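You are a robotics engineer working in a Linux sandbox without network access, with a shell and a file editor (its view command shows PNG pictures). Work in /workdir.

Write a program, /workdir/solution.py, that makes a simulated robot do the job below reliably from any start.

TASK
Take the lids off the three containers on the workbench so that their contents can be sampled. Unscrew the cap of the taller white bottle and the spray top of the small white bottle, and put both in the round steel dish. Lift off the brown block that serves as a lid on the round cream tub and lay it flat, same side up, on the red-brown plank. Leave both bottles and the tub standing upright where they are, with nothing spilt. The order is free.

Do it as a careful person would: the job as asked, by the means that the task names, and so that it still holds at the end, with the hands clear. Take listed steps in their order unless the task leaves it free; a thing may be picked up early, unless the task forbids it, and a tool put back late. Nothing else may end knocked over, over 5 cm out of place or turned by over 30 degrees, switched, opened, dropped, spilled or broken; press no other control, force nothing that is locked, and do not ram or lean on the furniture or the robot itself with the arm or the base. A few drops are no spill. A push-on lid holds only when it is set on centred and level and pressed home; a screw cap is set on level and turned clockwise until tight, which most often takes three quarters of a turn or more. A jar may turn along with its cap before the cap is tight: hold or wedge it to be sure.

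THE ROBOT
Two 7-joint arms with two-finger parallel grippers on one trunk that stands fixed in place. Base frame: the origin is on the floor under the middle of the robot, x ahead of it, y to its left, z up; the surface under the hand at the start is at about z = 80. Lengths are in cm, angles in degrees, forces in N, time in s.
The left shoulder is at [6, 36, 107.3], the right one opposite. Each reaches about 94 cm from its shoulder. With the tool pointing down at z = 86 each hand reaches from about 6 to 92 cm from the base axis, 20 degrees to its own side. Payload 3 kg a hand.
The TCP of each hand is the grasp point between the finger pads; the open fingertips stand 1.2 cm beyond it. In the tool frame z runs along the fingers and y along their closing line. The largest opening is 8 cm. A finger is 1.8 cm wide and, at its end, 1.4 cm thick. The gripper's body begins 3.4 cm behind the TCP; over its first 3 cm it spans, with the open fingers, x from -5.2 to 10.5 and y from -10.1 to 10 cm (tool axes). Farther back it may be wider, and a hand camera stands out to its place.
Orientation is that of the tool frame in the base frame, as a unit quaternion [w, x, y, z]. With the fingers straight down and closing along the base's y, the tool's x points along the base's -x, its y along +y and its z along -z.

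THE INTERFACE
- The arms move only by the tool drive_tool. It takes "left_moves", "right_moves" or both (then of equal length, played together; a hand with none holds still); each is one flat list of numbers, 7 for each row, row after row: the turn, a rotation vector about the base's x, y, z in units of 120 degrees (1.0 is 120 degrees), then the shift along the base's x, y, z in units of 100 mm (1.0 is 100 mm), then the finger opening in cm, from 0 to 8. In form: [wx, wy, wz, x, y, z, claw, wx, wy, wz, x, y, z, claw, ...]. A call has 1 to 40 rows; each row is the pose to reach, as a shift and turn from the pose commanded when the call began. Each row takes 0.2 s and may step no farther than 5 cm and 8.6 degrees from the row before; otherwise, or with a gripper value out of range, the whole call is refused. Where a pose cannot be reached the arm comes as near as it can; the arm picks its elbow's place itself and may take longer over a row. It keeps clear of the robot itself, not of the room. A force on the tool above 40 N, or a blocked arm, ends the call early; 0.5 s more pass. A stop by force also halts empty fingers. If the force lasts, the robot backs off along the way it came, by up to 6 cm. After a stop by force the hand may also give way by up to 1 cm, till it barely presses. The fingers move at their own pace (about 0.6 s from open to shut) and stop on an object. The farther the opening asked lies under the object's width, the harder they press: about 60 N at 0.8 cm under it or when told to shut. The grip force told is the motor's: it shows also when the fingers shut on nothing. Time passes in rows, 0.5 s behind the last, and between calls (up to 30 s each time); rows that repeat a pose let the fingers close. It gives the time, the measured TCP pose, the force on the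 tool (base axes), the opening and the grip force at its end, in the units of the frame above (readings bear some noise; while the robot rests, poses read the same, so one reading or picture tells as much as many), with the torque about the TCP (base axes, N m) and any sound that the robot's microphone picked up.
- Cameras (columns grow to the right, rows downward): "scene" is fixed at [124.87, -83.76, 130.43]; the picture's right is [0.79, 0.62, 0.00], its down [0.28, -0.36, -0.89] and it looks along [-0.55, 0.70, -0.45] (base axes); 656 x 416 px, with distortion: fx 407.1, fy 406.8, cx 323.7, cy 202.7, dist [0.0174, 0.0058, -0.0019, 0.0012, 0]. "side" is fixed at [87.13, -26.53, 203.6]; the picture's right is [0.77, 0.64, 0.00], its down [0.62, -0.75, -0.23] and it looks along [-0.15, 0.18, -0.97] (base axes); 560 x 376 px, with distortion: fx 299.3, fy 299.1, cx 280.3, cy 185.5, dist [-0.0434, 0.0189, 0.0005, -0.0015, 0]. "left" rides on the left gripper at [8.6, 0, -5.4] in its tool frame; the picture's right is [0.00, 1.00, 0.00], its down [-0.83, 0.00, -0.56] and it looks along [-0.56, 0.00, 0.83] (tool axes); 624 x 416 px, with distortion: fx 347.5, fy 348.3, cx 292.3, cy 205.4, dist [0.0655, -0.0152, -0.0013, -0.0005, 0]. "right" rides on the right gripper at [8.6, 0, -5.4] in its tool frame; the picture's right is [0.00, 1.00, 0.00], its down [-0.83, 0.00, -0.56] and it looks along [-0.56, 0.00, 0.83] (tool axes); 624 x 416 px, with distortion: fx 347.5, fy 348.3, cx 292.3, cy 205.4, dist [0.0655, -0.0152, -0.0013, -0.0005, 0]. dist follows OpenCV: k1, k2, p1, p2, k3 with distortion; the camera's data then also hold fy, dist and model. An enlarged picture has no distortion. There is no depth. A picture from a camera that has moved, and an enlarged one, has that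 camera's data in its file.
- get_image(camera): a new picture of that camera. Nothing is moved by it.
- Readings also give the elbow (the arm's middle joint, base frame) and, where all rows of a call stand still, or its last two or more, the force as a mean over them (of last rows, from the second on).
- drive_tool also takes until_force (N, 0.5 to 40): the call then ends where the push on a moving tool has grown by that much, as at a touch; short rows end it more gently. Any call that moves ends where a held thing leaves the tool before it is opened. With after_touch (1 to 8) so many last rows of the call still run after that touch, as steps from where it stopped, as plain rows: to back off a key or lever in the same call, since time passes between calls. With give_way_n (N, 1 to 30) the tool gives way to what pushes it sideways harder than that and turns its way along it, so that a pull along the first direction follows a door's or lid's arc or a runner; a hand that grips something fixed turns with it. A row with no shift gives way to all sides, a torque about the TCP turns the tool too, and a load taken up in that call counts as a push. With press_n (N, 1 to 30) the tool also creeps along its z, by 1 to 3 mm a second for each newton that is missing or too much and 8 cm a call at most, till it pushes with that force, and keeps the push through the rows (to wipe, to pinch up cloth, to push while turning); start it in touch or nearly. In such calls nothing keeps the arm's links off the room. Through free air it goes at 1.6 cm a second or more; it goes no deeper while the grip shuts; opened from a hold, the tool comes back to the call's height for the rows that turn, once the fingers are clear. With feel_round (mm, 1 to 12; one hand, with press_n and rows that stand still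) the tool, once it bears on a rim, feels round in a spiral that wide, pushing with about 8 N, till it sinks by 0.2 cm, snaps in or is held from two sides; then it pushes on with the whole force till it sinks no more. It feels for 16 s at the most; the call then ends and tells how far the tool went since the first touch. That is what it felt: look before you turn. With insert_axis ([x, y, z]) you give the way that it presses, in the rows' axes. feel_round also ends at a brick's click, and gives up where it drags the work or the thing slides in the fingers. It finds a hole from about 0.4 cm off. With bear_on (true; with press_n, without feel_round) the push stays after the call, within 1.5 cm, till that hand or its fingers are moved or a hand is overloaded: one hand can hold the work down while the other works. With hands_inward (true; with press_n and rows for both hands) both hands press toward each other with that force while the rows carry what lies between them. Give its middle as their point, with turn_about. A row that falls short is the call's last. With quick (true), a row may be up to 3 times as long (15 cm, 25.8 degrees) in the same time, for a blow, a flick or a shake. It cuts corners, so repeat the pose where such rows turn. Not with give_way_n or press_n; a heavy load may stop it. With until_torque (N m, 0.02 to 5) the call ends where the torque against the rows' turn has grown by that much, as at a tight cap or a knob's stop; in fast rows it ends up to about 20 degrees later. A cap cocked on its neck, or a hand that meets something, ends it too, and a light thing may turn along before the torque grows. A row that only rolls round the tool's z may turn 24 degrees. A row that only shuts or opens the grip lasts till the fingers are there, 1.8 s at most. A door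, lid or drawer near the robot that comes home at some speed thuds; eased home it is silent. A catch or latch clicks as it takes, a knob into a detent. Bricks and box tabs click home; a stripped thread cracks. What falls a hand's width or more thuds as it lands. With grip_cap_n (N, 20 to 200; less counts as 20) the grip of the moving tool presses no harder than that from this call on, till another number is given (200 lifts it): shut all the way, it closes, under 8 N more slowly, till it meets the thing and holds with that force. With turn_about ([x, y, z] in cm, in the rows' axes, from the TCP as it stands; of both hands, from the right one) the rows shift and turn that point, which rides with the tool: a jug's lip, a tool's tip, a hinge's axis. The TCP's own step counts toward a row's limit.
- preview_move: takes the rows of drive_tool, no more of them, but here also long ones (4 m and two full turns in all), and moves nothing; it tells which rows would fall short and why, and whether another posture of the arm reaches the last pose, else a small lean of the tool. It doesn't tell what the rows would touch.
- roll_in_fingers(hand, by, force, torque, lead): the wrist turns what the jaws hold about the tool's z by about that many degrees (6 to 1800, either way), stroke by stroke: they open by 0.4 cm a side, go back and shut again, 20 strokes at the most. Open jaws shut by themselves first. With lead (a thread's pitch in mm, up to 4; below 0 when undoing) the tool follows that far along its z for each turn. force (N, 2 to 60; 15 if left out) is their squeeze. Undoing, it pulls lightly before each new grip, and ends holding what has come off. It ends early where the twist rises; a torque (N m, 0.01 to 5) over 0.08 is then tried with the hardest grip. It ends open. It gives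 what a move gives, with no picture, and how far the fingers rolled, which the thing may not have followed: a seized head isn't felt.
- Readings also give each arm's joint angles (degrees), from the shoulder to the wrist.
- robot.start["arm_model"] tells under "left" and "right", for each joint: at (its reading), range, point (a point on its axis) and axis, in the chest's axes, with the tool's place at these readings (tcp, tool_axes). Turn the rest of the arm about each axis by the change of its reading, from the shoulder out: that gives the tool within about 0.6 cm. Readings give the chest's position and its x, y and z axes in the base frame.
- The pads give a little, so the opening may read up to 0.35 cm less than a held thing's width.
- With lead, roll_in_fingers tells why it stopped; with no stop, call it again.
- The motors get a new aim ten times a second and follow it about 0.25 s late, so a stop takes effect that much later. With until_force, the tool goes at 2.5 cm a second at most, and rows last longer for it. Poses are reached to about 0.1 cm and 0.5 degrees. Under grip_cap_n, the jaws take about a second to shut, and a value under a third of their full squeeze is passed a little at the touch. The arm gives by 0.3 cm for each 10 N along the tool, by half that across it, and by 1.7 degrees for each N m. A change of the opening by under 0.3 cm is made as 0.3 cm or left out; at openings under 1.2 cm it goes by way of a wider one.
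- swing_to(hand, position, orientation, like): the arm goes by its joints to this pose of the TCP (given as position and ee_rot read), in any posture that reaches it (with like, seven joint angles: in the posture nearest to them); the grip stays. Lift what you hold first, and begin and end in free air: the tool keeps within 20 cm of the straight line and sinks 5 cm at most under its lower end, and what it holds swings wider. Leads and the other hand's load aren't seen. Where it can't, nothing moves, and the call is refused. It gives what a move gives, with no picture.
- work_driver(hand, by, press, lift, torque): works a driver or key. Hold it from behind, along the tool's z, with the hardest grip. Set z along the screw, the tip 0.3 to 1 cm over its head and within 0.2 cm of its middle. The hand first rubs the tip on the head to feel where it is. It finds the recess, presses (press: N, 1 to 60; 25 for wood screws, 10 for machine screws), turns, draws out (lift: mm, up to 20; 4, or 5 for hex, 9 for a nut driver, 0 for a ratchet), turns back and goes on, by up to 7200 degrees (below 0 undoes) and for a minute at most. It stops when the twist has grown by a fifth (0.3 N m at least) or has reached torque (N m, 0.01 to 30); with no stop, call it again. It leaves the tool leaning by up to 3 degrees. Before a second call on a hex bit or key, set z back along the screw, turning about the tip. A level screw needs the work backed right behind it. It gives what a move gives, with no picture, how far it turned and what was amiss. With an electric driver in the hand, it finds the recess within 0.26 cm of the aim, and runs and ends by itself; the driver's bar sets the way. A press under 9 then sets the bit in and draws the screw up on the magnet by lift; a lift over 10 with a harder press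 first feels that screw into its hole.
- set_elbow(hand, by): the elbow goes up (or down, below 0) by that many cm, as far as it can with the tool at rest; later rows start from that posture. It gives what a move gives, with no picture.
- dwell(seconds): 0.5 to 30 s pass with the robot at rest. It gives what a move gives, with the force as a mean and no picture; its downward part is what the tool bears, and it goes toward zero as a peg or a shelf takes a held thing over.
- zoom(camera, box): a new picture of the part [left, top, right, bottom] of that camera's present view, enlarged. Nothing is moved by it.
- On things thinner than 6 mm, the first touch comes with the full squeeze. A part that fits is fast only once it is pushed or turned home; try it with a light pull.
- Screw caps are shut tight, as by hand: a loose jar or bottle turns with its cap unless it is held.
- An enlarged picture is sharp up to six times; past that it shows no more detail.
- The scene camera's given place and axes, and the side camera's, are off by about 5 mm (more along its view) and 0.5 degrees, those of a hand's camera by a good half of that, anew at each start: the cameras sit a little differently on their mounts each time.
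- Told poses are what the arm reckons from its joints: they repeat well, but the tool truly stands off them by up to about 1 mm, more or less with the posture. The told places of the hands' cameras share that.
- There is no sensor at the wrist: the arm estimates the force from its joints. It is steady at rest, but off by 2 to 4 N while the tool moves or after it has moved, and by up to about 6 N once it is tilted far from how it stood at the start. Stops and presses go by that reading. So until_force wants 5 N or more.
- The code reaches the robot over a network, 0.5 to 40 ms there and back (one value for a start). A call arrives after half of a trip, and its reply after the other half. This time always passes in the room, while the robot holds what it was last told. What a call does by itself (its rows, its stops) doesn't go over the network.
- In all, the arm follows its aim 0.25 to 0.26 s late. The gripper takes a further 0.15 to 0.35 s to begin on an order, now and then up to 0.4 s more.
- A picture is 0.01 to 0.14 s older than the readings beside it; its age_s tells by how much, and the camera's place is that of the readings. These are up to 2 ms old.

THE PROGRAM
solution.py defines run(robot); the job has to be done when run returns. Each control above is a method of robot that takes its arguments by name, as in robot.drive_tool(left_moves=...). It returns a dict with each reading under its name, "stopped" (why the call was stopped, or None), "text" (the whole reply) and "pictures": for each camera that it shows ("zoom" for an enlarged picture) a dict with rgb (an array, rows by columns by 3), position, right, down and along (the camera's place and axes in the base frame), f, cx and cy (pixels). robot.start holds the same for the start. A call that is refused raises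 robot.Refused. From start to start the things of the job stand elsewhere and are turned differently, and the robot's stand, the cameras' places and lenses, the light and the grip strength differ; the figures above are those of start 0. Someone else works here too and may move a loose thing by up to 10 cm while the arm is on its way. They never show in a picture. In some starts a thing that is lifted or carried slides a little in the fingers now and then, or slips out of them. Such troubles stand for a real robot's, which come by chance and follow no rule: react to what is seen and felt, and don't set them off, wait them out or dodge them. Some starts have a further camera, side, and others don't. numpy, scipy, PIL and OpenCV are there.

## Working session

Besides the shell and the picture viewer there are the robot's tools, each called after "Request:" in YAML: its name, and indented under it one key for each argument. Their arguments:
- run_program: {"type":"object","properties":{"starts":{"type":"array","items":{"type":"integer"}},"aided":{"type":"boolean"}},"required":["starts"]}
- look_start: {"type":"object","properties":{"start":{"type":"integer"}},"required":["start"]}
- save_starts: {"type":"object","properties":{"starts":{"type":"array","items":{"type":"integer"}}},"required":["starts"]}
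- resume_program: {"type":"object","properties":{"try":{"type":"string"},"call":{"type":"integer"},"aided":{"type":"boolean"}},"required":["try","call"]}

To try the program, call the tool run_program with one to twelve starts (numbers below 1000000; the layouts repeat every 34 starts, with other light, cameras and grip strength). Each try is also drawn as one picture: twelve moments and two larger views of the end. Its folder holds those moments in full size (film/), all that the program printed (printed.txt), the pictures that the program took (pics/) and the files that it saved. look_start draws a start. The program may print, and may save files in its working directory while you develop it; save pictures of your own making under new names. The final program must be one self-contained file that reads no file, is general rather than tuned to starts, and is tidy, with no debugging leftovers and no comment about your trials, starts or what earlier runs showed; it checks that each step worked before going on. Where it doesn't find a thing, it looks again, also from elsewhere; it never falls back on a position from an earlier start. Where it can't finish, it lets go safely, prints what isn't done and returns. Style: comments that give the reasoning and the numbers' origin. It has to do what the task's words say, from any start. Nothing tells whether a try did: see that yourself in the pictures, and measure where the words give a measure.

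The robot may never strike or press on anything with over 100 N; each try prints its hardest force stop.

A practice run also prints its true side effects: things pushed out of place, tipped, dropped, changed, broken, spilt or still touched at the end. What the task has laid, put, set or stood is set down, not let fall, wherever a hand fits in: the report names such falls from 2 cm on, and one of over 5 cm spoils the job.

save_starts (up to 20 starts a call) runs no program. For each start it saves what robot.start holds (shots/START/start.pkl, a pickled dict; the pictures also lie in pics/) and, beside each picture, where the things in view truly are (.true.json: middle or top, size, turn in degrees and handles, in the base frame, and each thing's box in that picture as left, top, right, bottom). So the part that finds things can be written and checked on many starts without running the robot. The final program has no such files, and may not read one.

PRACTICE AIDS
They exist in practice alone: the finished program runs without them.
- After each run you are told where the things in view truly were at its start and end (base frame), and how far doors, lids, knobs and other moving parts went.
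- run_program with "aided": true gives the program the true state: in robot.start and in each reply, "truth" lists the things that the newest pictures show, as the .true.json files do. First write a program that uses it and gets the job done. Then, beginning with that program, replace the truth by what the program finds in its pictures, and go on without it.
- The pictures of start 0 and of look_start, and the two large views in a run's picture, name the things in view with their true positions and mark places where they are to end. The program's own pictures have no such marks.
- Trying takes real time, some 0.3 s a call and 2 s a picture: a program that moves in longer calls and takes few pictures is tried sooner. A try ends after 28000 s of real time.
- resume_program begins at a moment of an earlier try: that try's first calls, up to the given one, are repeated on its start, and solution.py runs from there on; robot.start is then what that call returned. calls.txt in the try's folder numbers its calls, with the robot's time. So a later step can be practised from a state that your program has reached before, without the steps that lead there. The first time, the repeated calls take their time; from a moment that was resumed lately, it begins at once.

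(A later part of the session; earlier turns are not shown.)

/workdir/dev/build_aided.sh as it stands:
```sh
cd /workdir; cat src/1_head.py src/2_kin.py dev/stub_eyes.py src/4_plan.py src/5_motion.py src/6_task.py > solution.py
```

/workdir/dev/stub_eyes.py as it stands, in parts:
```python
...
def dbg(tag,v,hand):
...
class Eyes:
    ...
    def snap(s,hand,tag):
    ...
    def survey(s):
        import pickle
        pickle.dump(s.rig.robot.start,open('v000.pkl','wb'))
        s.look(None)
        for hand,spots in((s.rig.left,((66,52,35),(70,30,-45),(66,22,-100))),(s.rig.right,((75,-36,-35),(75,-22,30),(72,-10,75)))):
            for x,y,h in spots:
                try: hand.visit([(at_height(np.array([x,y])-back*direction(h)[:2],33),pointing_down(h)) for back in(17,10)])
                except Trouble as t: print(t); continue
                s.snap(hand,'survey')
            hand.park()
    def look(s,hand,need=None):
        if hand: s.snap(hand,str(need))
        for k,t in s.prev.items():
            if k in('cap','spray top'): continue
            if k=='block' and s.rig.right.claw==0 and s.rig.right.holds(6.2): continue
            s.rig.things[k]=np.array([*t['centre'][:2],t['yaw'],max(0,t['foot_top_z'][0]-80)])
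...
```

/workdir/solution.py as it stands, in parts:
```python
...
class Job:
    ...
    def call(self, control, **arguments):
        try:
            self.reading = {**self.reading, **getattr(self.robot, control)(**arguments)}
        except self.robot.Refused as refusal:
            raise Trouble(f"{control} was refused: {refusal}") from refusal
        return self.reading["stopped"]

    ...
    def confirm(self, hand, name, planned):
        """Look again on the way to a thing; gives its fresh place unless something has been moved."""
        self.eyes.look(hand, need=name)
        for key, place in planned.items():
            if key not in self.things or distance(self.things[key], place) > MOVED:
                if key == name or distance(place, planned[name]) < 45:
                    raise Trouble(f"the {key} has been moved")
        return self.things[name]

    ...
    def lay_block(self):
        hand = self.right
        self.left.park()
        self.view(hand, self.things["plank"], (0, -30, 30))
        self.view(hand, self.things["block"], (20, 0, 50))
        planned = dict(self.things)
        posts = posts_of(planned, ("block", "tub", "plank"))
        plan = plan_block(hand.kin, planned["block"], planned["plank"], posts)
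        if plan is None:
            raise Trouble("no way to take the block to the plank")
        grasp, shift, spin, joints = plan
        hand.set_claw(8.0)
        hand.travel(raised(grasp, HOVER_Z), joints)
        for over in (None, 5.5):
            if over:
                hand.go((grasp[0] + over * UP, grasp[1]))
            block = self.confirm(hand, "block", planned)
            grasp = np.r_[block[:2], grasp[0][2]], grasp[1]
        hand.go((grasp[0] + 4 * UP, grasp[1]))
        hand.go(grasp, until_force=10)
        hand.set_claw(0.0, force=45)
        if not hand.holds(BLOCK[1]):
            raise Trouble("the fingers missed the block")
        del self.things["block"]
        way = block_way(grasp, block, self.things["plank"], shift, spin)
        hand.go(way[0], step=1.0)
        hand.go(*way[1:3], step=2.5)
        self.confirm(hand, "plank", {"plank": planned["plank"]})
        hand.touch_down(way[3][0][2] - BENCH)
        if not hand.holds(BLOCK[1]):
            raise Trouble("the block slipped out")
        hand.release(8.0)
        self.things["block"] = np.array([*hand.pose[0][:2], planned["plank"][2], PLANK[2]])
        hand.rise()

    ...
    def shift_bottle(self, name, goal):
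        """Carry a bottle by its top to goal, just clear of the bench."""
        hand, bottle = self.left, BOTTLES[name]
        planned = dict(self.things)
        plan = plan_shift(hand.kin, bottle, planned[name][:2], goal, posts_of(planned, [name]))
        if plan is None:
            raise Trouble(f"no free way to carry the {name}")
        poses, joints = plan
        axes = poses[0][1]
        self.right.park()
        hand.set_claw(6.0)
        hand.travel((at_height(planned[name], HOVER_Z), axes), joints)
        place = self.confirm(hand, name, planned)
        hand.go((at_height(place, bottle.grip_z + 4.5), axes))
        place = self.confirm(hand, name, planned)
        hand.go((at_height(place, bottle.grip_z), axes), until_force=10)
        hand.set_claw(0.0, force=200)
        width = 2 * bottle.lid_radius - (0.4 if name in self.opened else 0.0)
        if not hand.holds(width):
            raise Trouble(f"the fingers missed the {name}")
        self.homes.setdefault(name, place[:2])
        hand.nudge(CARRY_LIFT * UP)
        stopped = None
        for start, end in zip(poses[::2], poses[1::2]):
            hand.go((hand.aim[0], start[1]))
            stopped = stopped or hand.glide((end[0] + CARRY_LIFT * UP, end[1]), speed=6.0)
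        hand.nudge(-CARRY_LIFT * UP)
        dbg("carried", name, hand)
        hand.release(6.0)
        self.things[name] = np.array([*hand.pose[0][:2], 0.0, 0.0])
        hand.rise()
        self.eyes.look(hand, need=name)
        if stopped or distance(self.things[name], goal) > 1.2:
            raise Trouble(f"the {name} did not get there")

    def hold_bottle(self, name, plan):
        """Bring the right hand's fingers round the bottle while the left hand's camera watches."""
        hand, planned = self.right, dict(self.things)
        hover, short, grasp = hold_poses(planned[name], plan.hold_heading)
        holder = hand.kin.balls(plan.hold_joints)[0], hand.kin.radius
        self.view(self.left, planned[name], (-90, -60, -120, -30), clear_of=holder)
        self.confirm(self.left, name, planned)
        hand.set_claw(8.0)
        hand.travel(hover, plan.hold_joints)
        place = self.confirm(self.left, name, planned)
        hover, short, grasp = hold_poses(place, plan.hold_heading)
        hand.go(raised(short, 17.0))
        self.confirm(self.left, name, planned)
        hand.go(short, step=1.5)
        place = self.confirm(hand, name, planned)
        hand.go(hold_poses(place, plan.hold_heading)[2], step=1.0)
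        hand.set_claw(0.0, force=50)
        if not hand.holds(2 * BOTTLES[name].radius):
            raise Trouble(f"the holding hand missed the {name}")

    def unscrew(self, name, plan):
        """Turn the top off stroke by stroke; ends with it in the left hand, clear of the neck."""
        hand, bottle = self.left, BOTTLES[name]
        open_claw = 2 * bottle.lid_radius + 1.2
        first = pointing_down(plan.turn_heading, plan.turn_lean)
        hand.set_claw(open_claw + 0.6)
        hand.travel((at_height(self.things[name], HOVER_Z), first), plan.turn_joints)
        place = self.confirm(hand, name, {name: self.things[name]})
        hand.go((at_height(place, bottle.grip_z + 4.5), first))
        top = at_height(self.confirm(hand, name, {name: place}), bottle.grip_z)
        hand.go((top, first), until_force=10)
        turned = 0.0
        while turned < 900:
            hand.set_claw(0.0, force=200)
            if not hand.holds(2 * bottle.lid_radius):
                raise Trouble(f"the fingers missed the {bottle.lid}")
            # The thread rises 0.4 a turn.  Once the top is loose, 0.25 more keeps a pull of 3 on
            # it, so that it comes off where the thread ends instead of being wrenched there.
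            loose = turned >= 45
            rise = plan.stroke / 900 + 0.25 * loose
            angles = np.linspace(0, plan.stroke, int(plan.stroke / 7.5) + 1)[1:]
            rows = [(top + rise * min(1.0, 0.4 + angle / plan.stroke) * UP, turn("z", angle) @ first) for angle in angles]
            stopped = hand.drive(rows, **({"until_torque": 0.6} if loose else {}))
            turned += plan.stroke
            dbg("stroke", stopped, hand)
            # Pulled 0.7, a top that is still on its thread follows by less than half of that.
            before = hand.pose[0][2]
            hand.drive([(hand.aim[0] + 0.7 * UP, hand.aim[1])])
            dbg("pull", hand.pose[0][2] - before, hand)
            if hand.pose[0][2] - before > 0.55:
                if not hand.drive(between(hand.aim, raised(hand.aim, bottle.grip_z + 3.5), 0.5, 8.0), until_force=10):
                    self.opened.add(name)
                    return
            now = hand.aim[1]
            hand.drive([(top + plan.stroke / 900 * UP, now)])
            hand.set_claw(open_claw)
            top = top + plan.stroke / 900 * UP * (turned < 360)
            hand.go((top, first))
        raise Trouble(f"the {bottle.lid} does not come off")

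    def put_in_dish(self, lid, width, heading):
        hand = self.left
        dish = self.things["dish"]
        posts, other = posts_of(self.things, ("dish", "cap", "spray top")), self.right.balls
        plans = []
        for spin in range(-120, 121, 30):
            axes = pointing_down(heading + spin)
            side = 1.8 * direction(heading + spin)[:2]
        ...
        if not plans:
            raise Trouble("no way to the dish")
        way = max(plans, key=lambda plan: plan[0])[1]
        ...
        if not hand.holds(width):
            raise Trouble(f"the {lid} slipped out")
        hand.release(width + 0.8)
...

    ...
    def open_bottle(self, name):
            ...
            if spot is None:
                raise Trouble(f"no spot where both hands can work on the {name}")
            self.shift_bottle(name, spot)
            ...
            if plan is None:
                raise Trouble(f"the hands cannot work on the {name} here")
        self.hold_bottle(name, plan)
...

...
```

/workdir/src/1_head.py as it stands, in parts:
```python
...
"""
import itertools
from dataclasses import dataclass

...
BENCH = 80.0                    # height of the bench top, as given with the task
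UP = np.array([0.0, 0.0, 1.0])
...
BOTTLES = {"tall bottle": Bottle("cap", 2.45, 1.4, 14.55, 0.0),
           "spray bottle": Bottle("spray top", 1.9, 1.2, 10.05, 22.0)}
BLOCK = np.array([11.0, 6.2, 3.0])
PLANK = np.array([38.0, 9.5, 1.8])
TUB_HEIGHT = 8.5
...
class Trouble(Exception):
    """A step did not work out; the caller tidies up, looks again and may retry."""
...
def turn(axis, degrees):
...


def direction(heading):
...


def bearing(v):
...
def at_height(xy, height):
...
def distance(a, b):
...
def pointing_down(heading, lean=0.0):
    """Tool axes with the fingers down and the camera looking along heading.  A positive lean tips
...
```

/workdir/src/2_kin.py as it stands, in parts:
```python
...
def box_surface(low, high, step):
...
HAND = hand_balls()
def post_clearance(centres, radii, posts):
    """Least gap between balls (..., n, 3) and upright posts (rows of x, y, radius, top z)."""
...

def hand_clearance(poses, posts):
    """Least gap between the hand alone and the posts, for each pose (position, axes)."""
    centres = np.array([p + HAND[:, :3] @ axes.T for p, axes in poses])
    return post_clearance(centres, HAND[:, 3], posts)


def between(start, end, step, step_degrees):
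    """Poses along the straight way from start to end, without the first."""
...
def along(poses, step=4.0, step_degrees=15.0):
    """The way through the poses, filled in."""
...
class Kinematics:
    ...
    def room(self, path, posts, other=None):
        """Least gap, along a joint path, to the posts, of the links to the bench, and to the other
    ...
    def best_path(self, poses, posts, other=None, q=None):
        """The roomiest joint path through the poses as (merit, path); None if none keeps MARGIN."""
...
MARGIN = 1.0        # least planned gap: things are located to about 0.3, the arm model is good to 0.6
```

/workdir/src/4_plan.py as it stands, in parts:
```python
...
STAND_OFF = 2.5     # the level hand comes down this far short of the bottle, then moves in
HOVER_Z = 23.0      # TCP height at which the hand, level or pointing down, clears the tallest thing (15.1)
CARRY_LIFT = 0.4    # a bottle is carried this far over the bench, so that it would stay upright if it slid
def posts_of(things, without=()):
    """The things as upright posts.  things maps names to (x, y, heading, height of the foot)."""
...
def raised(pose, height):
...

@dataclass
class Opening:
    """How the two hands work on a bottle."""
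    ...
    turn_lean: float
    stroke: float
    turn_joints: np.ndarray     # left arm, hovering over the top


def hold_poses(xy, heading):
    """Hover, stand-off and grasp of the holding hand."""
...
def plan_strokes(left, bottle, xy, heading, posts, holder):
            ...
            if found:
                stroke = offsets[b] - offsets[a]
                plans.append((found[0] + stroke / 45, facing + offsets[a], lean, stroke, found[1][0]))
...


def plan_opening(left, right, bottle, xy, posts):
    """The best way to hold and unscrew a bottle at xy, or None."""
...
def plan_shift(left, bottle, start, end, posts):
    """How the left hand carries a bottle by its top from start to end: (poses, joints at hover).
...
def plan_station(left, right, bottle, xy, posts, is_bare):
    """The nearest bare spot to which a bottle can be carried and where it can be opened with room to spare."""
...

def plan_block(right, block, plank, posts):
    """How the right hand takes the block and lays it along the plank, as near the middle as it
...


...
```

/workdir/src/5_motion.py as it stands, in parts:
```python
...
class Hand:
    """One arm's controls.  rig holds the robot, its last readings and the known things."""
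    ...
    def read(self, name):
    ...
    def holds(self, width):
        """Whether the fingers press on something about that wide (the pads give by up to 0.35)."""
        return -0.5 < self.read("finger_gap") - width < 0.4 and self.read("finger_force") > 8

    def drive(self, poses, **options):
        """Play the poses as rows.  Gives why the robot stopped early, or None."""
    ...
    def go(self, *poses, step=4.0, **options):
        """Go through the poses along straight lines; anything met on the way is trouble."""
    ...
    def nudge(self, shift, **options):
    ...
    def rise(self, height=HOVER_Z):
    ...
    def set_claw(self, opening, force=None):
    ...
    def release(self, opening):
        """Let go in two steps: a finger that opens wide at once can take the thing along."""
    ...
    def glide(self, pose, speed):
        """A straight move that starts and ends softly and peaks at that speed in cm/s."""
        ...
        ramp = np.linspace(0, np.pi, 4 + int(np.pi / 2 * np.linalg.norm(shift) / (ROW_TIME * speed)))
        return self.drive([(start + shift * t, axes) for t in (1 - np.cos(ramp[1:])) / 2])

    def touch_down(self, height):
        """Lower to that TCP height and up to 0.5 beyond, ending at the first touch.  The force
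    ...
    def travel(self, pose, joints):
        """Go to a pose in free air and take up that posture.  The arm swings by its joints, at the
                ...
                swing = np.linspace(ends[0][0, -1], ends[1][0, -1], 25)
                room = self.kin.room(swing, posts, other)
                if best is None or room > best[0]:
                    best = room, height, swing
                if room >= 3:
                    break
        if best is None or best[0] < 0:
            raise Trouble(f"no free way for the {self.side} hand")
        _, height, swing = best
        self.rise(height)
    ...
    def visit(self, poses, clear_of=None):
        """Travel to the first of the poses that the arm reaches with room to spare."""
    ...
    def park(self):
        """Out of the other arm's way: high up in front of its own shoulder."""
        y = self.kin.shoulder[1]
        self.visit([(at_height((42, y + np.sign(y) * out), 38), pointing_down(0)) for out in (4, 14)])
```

View /workdir/dev/v.png

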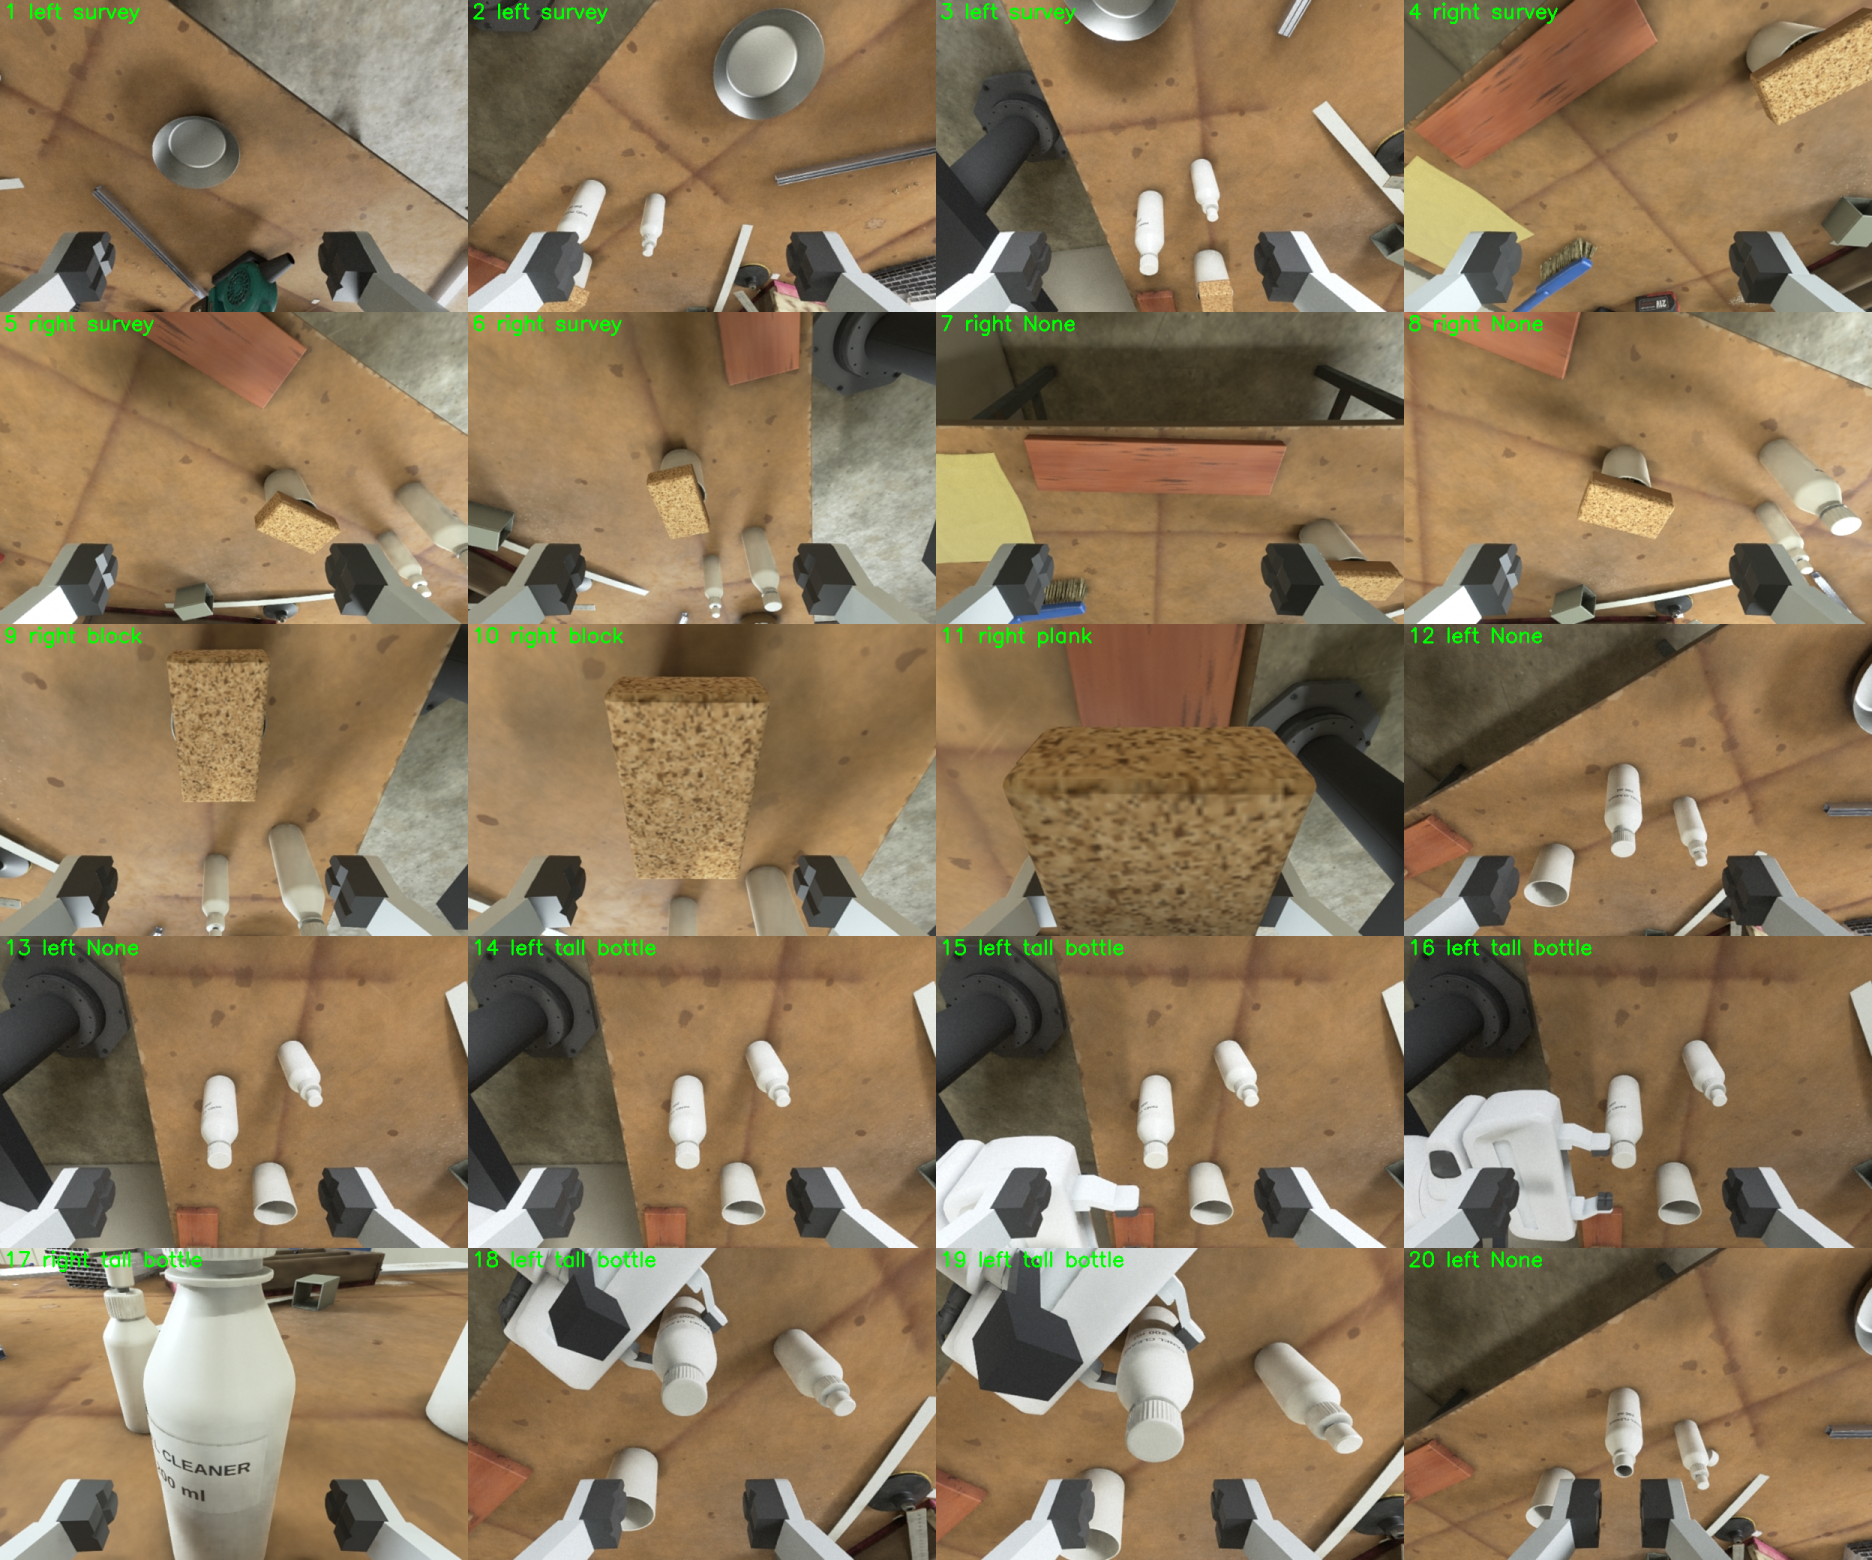

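```bash
cd /workdir && python - <<'E'
p='src/2_kin.py'; s=open(p).read()
s=s.replace('''def hand_clearance(poses, posts):
    """Least gap between the hand alone and the posts, for each pose (position, axes)."""
    centres = np.array([p + HAND[:, :3] @ axes.T for p, axes in poses])
    return post_clearance(centres, HAND[:, 3], posts)
''','''def placed(balls, pose):
    return pose[0] + balls[:, :3] @ pose[1].T


def hand_clearance(poses, posts, balls=HAND):
    """Least gap between the hand alone and the posts, for each pose (position, axes)."""
    return post_clearance(np.array([placed(balls, pose) for pose in poses]), balls[:, 3], posts)
''')
open(p,'w').write(s)

p='src/4_plan.py'; s=open(p).read()
a=s.index('def plan_block')
s=s[:a]+'''def low_way(start, goal, spin, lowest, posts, load):
    """From the pose start to over the spot goal, turning by spin on the way.  The load (balls in
    the tool frame) comes down as early as it and the hand clear the posts by 1.5, which allows for
    its sliding in the fingers; should it slip out, it then has little way to fall."""
    balls = np.vstack([HAND, load])
    shift = np.r_[goal[:2] - start[0][:2], 0.0]
    steps = np.linspace(0, 1, 2 + int(max(np.linalg.norm(shift) / 2.0, abs(spin) / 8)))
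    way = [(start[0] + shift * t, turn("z", spin * t) @ start[1]) for t in steps]
    heights = np.full(len(way), lowest)
    for i, pose in enumerate(way):
        while heights[i] < HOVER_Z and hand_clearance([raised(pose, heights[i])], posts, balls)[0] < 1.5:
            heights[i] += 0.5
    heights = np.maximum.accumulate(np.maximum(heights, np.r_[heights[0], heights[:-1]])[::-1])[::-1]
    return [raised(pose, height) for pose, height in zip(way, heights)]


BLOCK_GRIP = 1.75   # TCP over the block's underside: the fingertips end 0.5 over the tub, which is the wider


def block_way(grasp, things, shift, spin):
    """From the grasp to the pose in which the block lies on the plank, shift from its middle."""
    block, plank = things["block"], things["plank"]
    corners = box_surface(-BLOCK / 2, BLOCK / 2, 3.1) @ turn("z", block[2]).T + at_height(block, block[3] + BLOCK[2] / 2)
    load = np.c_[(corners - grasp[0]) @ grasp[1], np.zeros(len(corners))]
    goal = plank[:2] + shift * direction(plank[2])[:2]
    way = low_way(grasp, goal, spin, PLANK[2] + BLOCK_GRIP + 1.5, posts_of(things, ("block", "plank")), load)
    return way + [raised(way[-1], PLANK[2] + BLOCK_GRIP)]


def plan_block(right, things):
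    """How the right hand takes the block and lays it along the plank, as near the middle as it
    reaches: (grasp pose, shift along the plank, turn of the block, joints at hover), or None."""
    block, plank = things["block"], things["plank"]
    posts = posts_of(things, ("block", "plank") + ("tub",) * int(block[3] > PLANK[2]))
    align = (plank[2] - block[2] + 90) % 180 - 90
    toward = np.sign((right.shoulder[:2] - plank[:2]) @ direction(plank[2])[:2])
    for shift, lean in itertools.product((0, 3, 6, 9, 11.5, -4, -8), (0, -12, 12, -24, 24)):
        plans = []
        for heading, spin in itertools.product((block[2], block[2] + 180), (align, align - 180 * np.sign(align))):
            grasp = at_height(block, block[3] + BLOCK_GRIP), pointing_down(heading, lean)
            way = block_way(grasp, things, toward * shift, spin)
            poses = along([raised(grasp, HOVER_Z), grasp, *way[:-1:2], way[-1], raised(way[-1], HOVER_Z)])
            found = hand_clearance(poses, posts).min() >= MARGIN and right.best_path(poses, posts)
            if found:
                plans.append((found[0] - abs(spin) / 90, grasp, toward * shift, spin, found[1][0]))
        if plans:
            return max(plans, key=lambda plan: plan[0])[1:]
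    return None


TOP_LOAD = np.array([[0.0, 0.0, 0.0, 1.5]])     # a screw top between the pads, as a ball
DISH_GRIP = 1.4     # TCP height for setting a top down: the fingertips would be 0.2 under the dish's floor


def plan_dish(left, start, joints, things, taken, right):
    """The left hand's way from start to a free place in the dish, or None.  taken lists the places
    of tops that lie there; right is the other arm (its balls' centres and radii)."""
    dish, heading = things["dish"], bearing(-start[1][:, 0])
    posts = posts_of(things, ("dish", "cap", "spray top"))
    low = right[0][:, 2] < BENCH + HOVER_Z
    holder = np.c_[right[0][low, :2], right[1][low], right[0][low, 2] + right[1][low]]
    plans = []
    for spin in sorted(range(-120, 121, 30), key=abs):
        # 1.8 from the middle along the pads, so that the fingers stay on the dish's floor (radius 4.5).
        side = 1.8 * direction(heading + spin)[:2]
        gaps = [min([distance(dish[:2] + s * side, other) for other in taken], default=4.0) for s in (1, -1)]
        spot = dish[:2] + (side if gaps[0] >= gaps[1] else -side)
        way = low_way(start, spot, spin, 4.0, np.vstack([posts_of(things, ("cap", "spray top")), holder]), TOP_LOAD)
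        down = way[-1][0], pointing_down(heading + spin)
        way += [down, raised(down, DISH_GRIP)]
        found = left.best_path(along([start, *way[::2], way[-1], raised(down, HOVER_Z)]), posts, right, joints)
        if found:
            plans.append((found[0] + 3 * min(max(gaps), 3.4) - abs(spin) / 90, way))
    return max(plans, key=lambda plan: plan[0])[1] if plans else None


def plan_pickup(left, name, things):
    """How the left hand takes a top off the bench: (grasp pose, joints at hover), or None.  The
    pads close across the way it lies; beside a bottle the hand leans away from that."""
    top, posts = things[name], posts_of(things, [name])
    for askew, lean in sorted(itertools.product((0, 20, -20, 45, -45, 70, -70, 90), (0, 15, -15, 30, -30, 45)),
                              key=lambda choice: abs(choice[0]) + abs(choice[1])):
        plans = []
        for heading in (top[2] + askew, top[2] + askew + 180):
            axes = pointing_down(heading, lean)
            # The fingertips (1.2 long, 0.9 to each side) end 0.15 over the bench.
            grasp = at_height(top, top[3] + 0.15 - 1.2 * axes[2, 2] + 0.9 * abs(axes[2, 0])), axes
            poses = along([raised(grasp, HOVER_Z), grasp], step=2.5)
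            found = hand_clearance(poses, posts).min() >= MARGIN / 2 and left.best_path(poses, posts - [0, 0, 0.5, 0])
            if found:
                plans.append((found[0], grasp, found[1][0]))
        if plans:
            return max(plans, key=lambda plan: plan[0])[1:]
    return None
'''
open(p,'w').write(s)

p='src/5_motion.py'; s=open(p).read()
s=s.replace('''                room = self.kin.room(swing, posts, other)
                if best is None or room > best[0]:
                    best = room, height, swing
                if room >= 3:
                    break
        if best is None or best[0] < 0:
            raise Trouble''','''                room = self.kin.room(swing, posts, other)
                if best is None or room > best[0]:
                    best = room, height, swing
                if room >= 3:
                    break
        # From a tight spot, a swing that gets no tighter will do.
        if best is None or best[0] < min(0.0, self.kin.room(self.joints[None], posts, other) - 0.5):
            raise Trouble''')
open(p,'w').write(s)
E
cat > src/6_task.py <<'E'


# ---------------------------------------------------------------- the job

MOVED = 0.8         # a thing found this far from where it was planned for has been moved: plan anew
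CARRY_STEP = 2.0    # cm a row with a load: slow enough that a thing that slips out does not roll far


class Job:
    def __init__(self, robot):
        self.robot, self.reading = robot, dict(robot.start)
        self.left, self.right = Hand(self, "left"), Hand(self, "right")
        self.things = {}            # name: (x, y, heading, height of the foot over the bench)
        self.opened = set()         # bottles whose top is off
        self.homes = {}             # bottle: where it stood before it was carried off
        self.in_dish = {}           # top: its place from the dish's middle
        self.last_held = {}         # thing: where the hand last had it
        self.eyes = Eyes(self)

    def call(self, control, **arguments):
        try:
            self.reading.update(getattr(self.robot, control)(**arguments))
        except self.robot.Refused as refusal:
            raise Trouble(f"{control} was refused: {refusal}") from refusal
        return self.reading["stopped"]

    def other(self, hand):
        return self.right if hand is self.left else self.left

    def view(self, hand, name, headings, clear_of=None):
        """Look at a thing from over the bench, from the first of the headings that the arm reaches."""
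        if name not in self.things:
            self.eyes.hunt(name)
        hand.visit(viewpoints(self.things[name], headings), clear_of)
        self.eyes.look(hand, need=name)

    def confirm(self, hand, name, planned):
        """Look again on the way to a thing; gives its fresh place unless it or a neighbour has been moved."""
        self.eyes.look(hand, need=name)
        for key, place in planned.items():
            moved = key not in self.things or distance(self.things[key], place) > MOVED
            if moved and distance(place, planned[name]) < 45:
                raise Trouble(f"the {key} has been moved")
        return self.things[name]

    def carry(self, hand, name, way):
        try:
            hand.go(*way, step=CARRY_STEP)
        finally:
            self.last_held[name] = hand.pose[0][:2]

    # ------------------------------------------------------------ the block

    def block_is_laid(self):
        if "block" not in self.things or "plank" not in self.things:
            return False
        block, plank = self.things["block"], self.things["plank"]
        off = np.r_[block[:2] - plank[:2], 0] @ turn("z", plank[2])
        return block[3] == PLANK[2] and abs(off[0]) < (PLANK[0] - BLOCK[0]) / 2 and abs(off[1]) < 1.6

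    def lay_block(self):
        hand = self.right
        self.left.park()
        self.view(hand, "plank", (0, -30, 30))
        self.view(hand, "block", (20, 0, 50))
        if self.block_is_laid():
            return
        planned = dict(self.things)
        plan = plan_block(hand.kin, planned)
        if plan is None:
            raise Trouble("no way to take the block to the plank")
        grasp, shift, spin, joints = plan
        hand.set_claw(8.0)
        hand.travel(raised(grasp, HOVER_Z), joints)
        for over in (HOVER_Z - planned["block"][3] - BLOCK_GRIP, 5.5):
            hand.go((grasp[0] + over * UP, grasp[1]))
            block = self.confirm(hand, "block", planned)
            grasp = np.r_[block[:2], grasp[0][2]], grasp[1]
        hand.go((grasp[0] + 4 * UP, grasp[1]))
        hand.go(grasp, until_force=10)
        hand.set_claw(0.0, force=200)
        if not hand.holds(BLOCK[1]):
            raise Trouble("the fingers missed the block")
        way = block_way(grasp, self.things, shift, spin)
        del self.things["block"]
        self.carry(hand, "block", way[:-1])
        self.confirm(hand, "plank", {"plank": planned["plank"]})
        hand.touch_down(way[-1][0][2] - BENCH)
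        if not hand.holds(BLOCK[1]):
            raise Trouble("the block slipped out")
        hand.release(8.0)
        self.things["block"] = np.array([*hand.pose[0][:2], planned["block"][2] + spin, PLANK[2]])
        hand.rise()
        self.eyes.look(hand, need="block")
        if not self.block_is_laid():
            raise Trouble("the block does not lie squarely on the plank")

    # ------------------------------------------------------------ the bottles

    def shift_bottle(self, name, goal):
        """Carry a bottle by its top to goal, just clear of the bench."""
        hand, bottle = self.left, BOTTLES[name]
        planned = dict(self.things)
        plan = plan_shift(hand.kin, bottle, planned[name], goal, posts_of(planned, [name]))
        if plan is None:
            raise Trouble(f"no free way to carry the {name}")
        poses, joints = plan
        axes = poses[0][1]
        hand.set_claw(6.0)
        hand.travel((at_height(planned[name], HOVER_Z), axes), joints)
        place = self.confirm(hand, name, planned)
        hand.go((at_height(place, bottle.grip_z + 4.5), axes))
        place = self.confirm(hand, name, planned)
        hand.go((at_height(place, bottle.grip_z), axes), until_force=10)
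        hand.set_claw(0.0, force=200)
        if not hand.holds(2 * bottle.lid_radius - 0.4 * (name in self.opened)):      # the bare neck is slimmer
            raise Trouble(f"the fingers missed the {name}")
        self.homes.setdefault(name, place[:2])
        try:
            hand.nudge(CARRY_LIFT * UP)
            for start, end in zip(poses[::2], poses[1::2]):
                hand.go((hand.aim[0], start[1]))
                hand.glide((end[0] + CARRY_LIFT * UP, end[1]), speed=6.0)
        finally:
            self.things[name] = np.array([*hand.pose[0][:2], 0.0, 0.0])
            hand.drive([raised(hand.aim, bottle.grip_z)])
        dbg("carried", name, hand)
        hand.release(6.0)
        hand.rise()
        self.eyes.look(hand, need=name)
        if distance(self.things[name], goal) > 1.2:
            raise Trouble(f"the {name} did not get there")

    def hold_bottle(self, name, plan):
        """Bring the right hand's fingers round the bottle while the left hand's camera watches."""
        hand, planned = self.right, dict(self.things)
        hover, short, _ = hold_poses(planned[name], plan.hold_heading)
        holder = hand.kin.balls(plan.hold_joints)[0], hand.kin.radius
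        self.left.visit(viewpoints(planned[name], (-90, -60, -120, -30)), clear_of=holder)
        hand.set_claw(8.0)
        hand.travel(hover, plan.hold_joints)
        place = self.confirm(self.left, name, planned)
        _, short, _ = hold_poses(place, plan.hold_heading)
        hand.go(raised(short, 17.0))
        self.confirm(self.left, name, planned)
        hand.go(short, step=1.5)
        place = self.confirm(hand, name, planned)
        hand.go(hold_poses(place, plan.hold_heading)[2], step=1.0)
        hand.set_claw(0.0, force=200)
        if not hand.holds(2 * BOTTLES[name].radius):
            raise Trouble(f"the holding hand missed the {name}")

    def unscrew(self, name, plan):
        """Turn the top off stroke by stroke; ends with it in the left hand, clear of the neck."""
        hand, bottle = self.left, BOTTLES[name]
        open_claw = 2 * bottle.lid_radius + 1.2
        first = pointing_down(plan.turn_heading, plan.turn_lean)
        hand.set_claw(open_claw + 0.6)
        hand.travel((at_height(self.things[name], HOVER_Z), first), plan.turn_joints)
        place = self.confirm(hand, name, {name: self.things[name]})
        hand.go((at_height(place, bottle.grip_z + 4.5), first))
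        top = at_height(self.confirm(hand, name, {name: place}), bottle.grip_z)
        hand.go((top, first), until_force=10)
        pitch = 0.4 * plan.stroke / 360         # the thread rises 0.4 a turn
        for turned in range(0, 900, plan.stroke):
            hand.set_claw(0.0, force=200)
            if not hand.holds(2 * bottle.lid_radius):
                raise Trouble(f"the fingers missed the {bottle.lid}")
            # Once the top is loose, 0.25 more than the thread's rise keeps a pull of 3 on it, so
            # that it comes off where the thread ends instead of being wrenched there.
            loose = turned >= 45
            shares = np.linspace(0, 1, int(plan.stroke / 7.5) + 1)[1:]
            rows = [(top + (pitch + 0.25 * loose) * min(1.0, 0.4 + share) * UP, turn("z", share * plan.stroke) @ first)
                    for share in shares]
            stopped = hand.drive(rows, **({"until_torque": 0.6} if loose else {}))
            dbg("stroke", stopped, hand)
            # Pulled by 0.7, a top that is still on its thread follows by 0.45 at most.
            before = hand.pose[0][2]
            hand.drive([(hand.aim[0] + 0.7 * UP, hand.aim[1])])
            dbg("pull", hand.pose[0][2] - before, hand)
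            if hand.pose[0][2] - before > 0.55:
                stopped = hand.drive(between(hand.aim, raised(hand.aim, bottle.grip_z + 2.5), 0.5, 8.0), until_force=10)
                self.last_held[bottle.lid] = top[:2]
                if not hand.holds(2 * bottle.lid_radius):
                    raise Trouble(f"the {bottle.lid} slipped out")
                if not stopped:
                    self.opened.add(name)
                    return
            hand.drive([(top + pitch * UP, hand.aim[1])])
            hand.set_claw(open_claw)
            top = top + pitch * UP * (turned < 360)
            hand.go((top, first))
        raise Trouble(f"the {bottle.lid} does not come off")

    def put_in_dish(self, lid):
        """Set the top in the left hand down in the dish, following the dish if that has been moved."""
        hand, width = self.left, float(self.left.read("finger_gap"))
        for _ in range(3):
            dish = self.things["dish"]
            taken = [dish[:2] + offset for offset in self.in_dish.values()]
            way = plan_dish(hand.kin, hand.aim, hand.joints, self.things, taken, self.right.balls)
            if way is None:
                raise Trouble("no way to the dish")
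            self.carry(hand, lid, way[:-1])
            self.eyes.look(hand, need="dish")
            if distance(self.things["dish"], dish) < MOVED:
                break
        hand.touch_down(DISH_GRIP)
        if not hand.holds(width):
            raise Trouble(f"the {lid} slipped out")
        self.in_dish[lid] = hand.pose[0][:2] - self.things["dish"][:2]
        hand.release(width + 0.9)
        hand.rise()

    def let_go_of_bottle(self):
        hand = self.right
        hand.release(8.0)
        hand.nudge(-STAND_OFF * hand.aim[1][:, 2], step=1.0)
        hand.rise()

    def open_bottle(self, name):
        bottle, arms = BOTTLES[name], (self.left.kin, self.right.kin)
        self.right.park()
        self.view(self.left, "dish", (0, -30, 30))
        self.view(self.left, name, (-30, -60, 0))
        if name in self.opened:
            return
        plan = plan_opening(*arms, bottle, self.things[name][:2], posts_of(self.things, [name]))
        if plan is None:
            spot = plan_station(*arms, bottle, self.things[name][:2], posts_of(self.things, [name]), self.eyes.is_bare)
            if spot is None:
                raise Trouble(f"no spot where both hands can work on the {name}")
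            self.shift_bottle(name, spot)
            plan = plan_opening(*arms, bottle, self.things[name][:2], posts_of(self.things, [name]))
            if plan is None:
                raise Trouble(f"the hands cannot work on the {name} here")
        self.hold_bottle(name, plan)
        self.unscrew(name, plan)
        self.put_in_dish(bottle.lid)
        self.left.park()
        self.let_go_of_bottle()

    def fetch_top(self, lid):
        """Find a top that has slipped out and put it in the dish."""
        hand = self.left
        self.right.park()
        self.view(hand, "dish", (0, -30, 30))
        self.eyes.hunt(lid)
        dish = self.things["dish"]
        if distance(self.things[lid], dish) < 5.5:
            self.in_dish[lid] = self.things.pop(lid)[:2] - dish[:2]
            return
        self.view(hand, lid, (-30, -60, 0, 30, -90))
        planned = dict(self.things)
        plan = plan_pickup(hand.kin, lid, planned)
        if plan is None:
            raise Trouble(f"no way to take the {lid} where it lies")
        grasp, joints = plan
        hand.set_claw(5.0)
        hand.travel(raised(grasp, HOVER_Z), joints)
        for over in (14.0, 5.0):
            hand.go((grasp[0] + over * UP, grasp[1]))
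            grasp = np.r_[self.confirm(hand, lid, planned)[:2], grasp[0][2]], grasp[1]
        hand.go((grasp[0] + 3.5 * UP, grasp[1]))
        hand.go(grasp, until_force=10)
        hand.set_claw(0.0, force=200)
        if hand.read("finger_gap") < 1.0:
            raise Trouble(f"the fingers missed the {lid}")
        del self.things[lid]
        self.put_in_dish(lid)

    def put_back(self, name):
        self.right.park()
        self.view(self.left, name, (-30, -60, 0))
        if distance(self.things[name], self.homes[name]) > 1.2:
            self.shift_bottle(name, self.homes[name])
        del self.homes[name]

    # ------------------------------------------------------------ the whole

    def withdraw(self):
        """Let go and get clear, the upper hand first."""
        for hand in (self.left, self.right):
            hand.aim = hand.pose
            if hand.aim[1][2, 2] > -0.5 and hand.aim[0][2] < BENCH + 10:
                self.let_go_of_bottle()
            else:
                hand.release(min(8.0, float(hand.read("finger_gap")) + 1.5))
                hand.rise()
            hand.park()

    def steps_left(self):
        """What is still to do, as (what that means, step, its arguments)."""
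        steps = [] if self.block_is_laid() else [("the block is not on the plank", self.lay_block)]
        for name, bottle in BOTTLES.items():
            if name not in self.opened:
                steps.append((f"the {name} is still shut", self.open_bottle, name))
            elif bottle.lid not in self.in_dish:
                steps.append((f"the {bottle.lid} is not in the dish", self.fetch_top, bottle.lid))
            if name in self.homes:
                steps.append((f"the {name} is not back in its place", self.put_back, name))
        return steps

    def inspect(self):
        """Look the finished work over; whatever is amiss shows up in steps_left."""
        self.right.park()
        for name in ("dish", *BOTTLES):
            self.view(self.left, name, (-30, -60, 0))
        self.left.park()
        for name in ("tub", "block"):
            self.view(self.right, name, (20, 0, 50, -30))

    def work(self):
        failures = collections.Counter()
        inspected = False
        while True:
            # A step that has failed twice waits for the others, which may clear its way.
            steps = [step for step in self.steps_left() if failures[step[0]] < 5]
            steps.sort(key=lambda step: failures[step[0]] // 2)
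            if not steps and (inspected or failures["inspect"] >= 2):
                return
            label, step, *arguments = steps[0] if steps else ("inspect", self.inspect)
            try:
                step(*arguments)
                inspected = not steps
            except Trouble as trouble:
                print(f"{trouble}; looking again")
                failures[label] += 1
                self.withdraw()


def run(robot):
    job = Job(robot)
    job.eyes.survey()
    job.work()
    job.left.park()
    job.right.park()
    for label, *_ in job.steps_left():
        print("not done:", label)
E
python - <<'E'
p='/workdir/src/1_head.py'; s=open(p).read()
s=s.replace("import itertools\n","import collections\nimport itertools\n"); open(p,'w').write(s)
p='/workdir/src/4_plan.py'; s=open(p).read()
s=s.replace('''@dataclass
class Opening:''','''def viewpoints(xy, headings):
    """Poses from which a spot is in the middle of the picture: the camera sits 8.6 behind and 5.4
    over the TCP and looks 34 degrees forward from straight down."""
    return [(at_height(xy[:2] - back * direction(heading)[:2], height), pointing_down(heading))
            for back, height in ((15, 30), (22, 38)) for heading in headings]


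@dataclass
class Opening:''').replace("    stroke: float\n","    stroke: int\n").replace("stroke = offsets[b] - offsets[a]","stroke = int(offsets[b] - offsets[a])")
open(p,'w').write(s)
p='/workdir/src/5_motion.py'; s=open(p).read()
s=s.replace('''        return self.drive([(start + shift * t, axes) for t in (1 - np.cos(ramp[1:])) / 2])''','''        stopped = self.drive([(start + shift * t, axes) for t in (1 - np.cos(ramp[1:])) / 2])
        if stopped:
            raise Trouble(f"the {self.side} hand did not arrive: {stopped}")''')
s=s.replace('''        y = self.kin.shoulder[1]
        self.visit([(at_height((42, y + np.sign(y) * out), 38), pointing_down(0)) for out in (4, 14)])''','''        y = self.kin.shoulder[1]
        poses = [(at_height((42, y + np.sign(y) * out), 38), pointing_down(0)) for out in (4, 14)]
        if np.linalg.norm(self.aim[0] - poses[0][0]) > 0.1:
            self.visit(poses)''')
open(p,'w').write(s)
p='/workdir/dev/stub_eyes.py'; s=open(p).read()
a=s.index("    def look(s,hand")
s=s[:a]+'''    def hunt(s,name):
        hand=s.rig.right if name in('block','plank') else s.rig.left
        for h in(-30,-90,20):
            hand.visit(viewpoints(s.rig.last_held.get(name,np.array([65,20])),(h,-30,0))); s.look(hand,name)
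        print('hunted',name,s.prev[name])
    def look(s,hand,need=None):
        if hand: s.snap(hand,str(need))
        for k,t in s.prev.items():
            if k in('cap','spray top') and k!=need: continue
            if k=='block' and s.rig.right.claw==0 and s.rig.right.holds(6.2): continue
            foot=max(0,t['foot_top_z'][0]-80)
            if k=='block': foot=min((0,PLANK[2],TUB_HEIGHT),key=lambda f:abs(f-foot))
            s.rig.things[k]=np.array([*t['centre'][:2],t['yaw'],foot])
    def is_bare(s,p): return p[0]>54
'''
s=s.replace("at_height(np.array([x,y])-back*direction(h)[:2],33),pointing_down(h)) for back in(17,10)","at_height(np.array([x,y])-back*direction(h)[:2],38),pointing_down(h)) for back in(22,14)")
s=s.replace("((s.rig.left,((66,52,35),(70,30,-45),(66,22,-100))),(s.rig.right,((75,-36,-35),(75,-22,30),(72,-10,75))))","((s.rig.left,((66,48,30),(68,28,-35),(66,18,-90))),(s.rig.right,((72,-34,-30),(73,-24,25),(72,-12,70))))")
s=s.replace("'cap','spray top'}","'cap','spray top'}")
open(p,'w').write(s)
E
sh dev/build_aided.sh; python -c "exec(open('solution.py').read())"
```

```text
(no output)
```

Request:
run_program:
  starts: [2]
  aided: true

```text
start 2: the program ran to its end; ended at 312 s after 238 calls; force stops 0; side effects: none; picture: runs/016_start2/film.png
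truly, at the start (base frame, cm): refill bottle middle [63.1, 11.1, 87.4], turned -127.0 degrees; steel parts dish middle [66.7, 48.0, 81.9], turned -84.0 degrees; small spray bottle middle [73.6, 17.3, 85.1], turned 164.0 degrees; sanding block middle [73.0, -10.0, 90.0], turned 90.0 degrees; hardwood plank middle [57.5, -40.9, 80.9], turned 88.0 degrees; bottle cap middle [63.1, 11.1, 94.3], turned -127.0 degrees; spray button middle [73.6, 17.3, 91.5], slid to -0.0 (shut 0.0, open 0.4); sprayer collar middle [73.6, 17.3, 89.8], turned 164.0 degrees; screw tub middle [73.0, -10.0, 84.3], turned 90.0 degrees
truly, at the end (base frame, cm): refill bottle middle [63.1, 11.1, 87.4], turned -127.0 degrees; steel parts dish middle [67.2, 47.8, 81.9], turned -84.0 degrees; small spray bottle middle [73.5, 17.3, 85.1], turned 173.0 degrees; sanding block middle [57.6, -40.9, 83.3], turned 88.0 degrees; hardwood plank middle [57.5, -40.9, 80.9], turned 88.0 degrees; spray button middle [66.4, 46.6, 82.8], slid to -0.0 (shut 0.0, open 0.4); sprayer collar middle [66.4, 46.6, 81.1], turned 160.0 degrees
truly, parts that move: spray button slides from 0 (shut) to 4 (open) mm: -0 at the start, -0 to -0 on the way, -0 at the end; battery release button slides from 0 (shut) to 4 (open) mm: -0 at the start, -0 to -0 on the way, -0 at the end
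   carried spray bottle 0 [ 0. -0. -5.]
   carried spray bottle 1 [ 0.   0.  -5.4]
```

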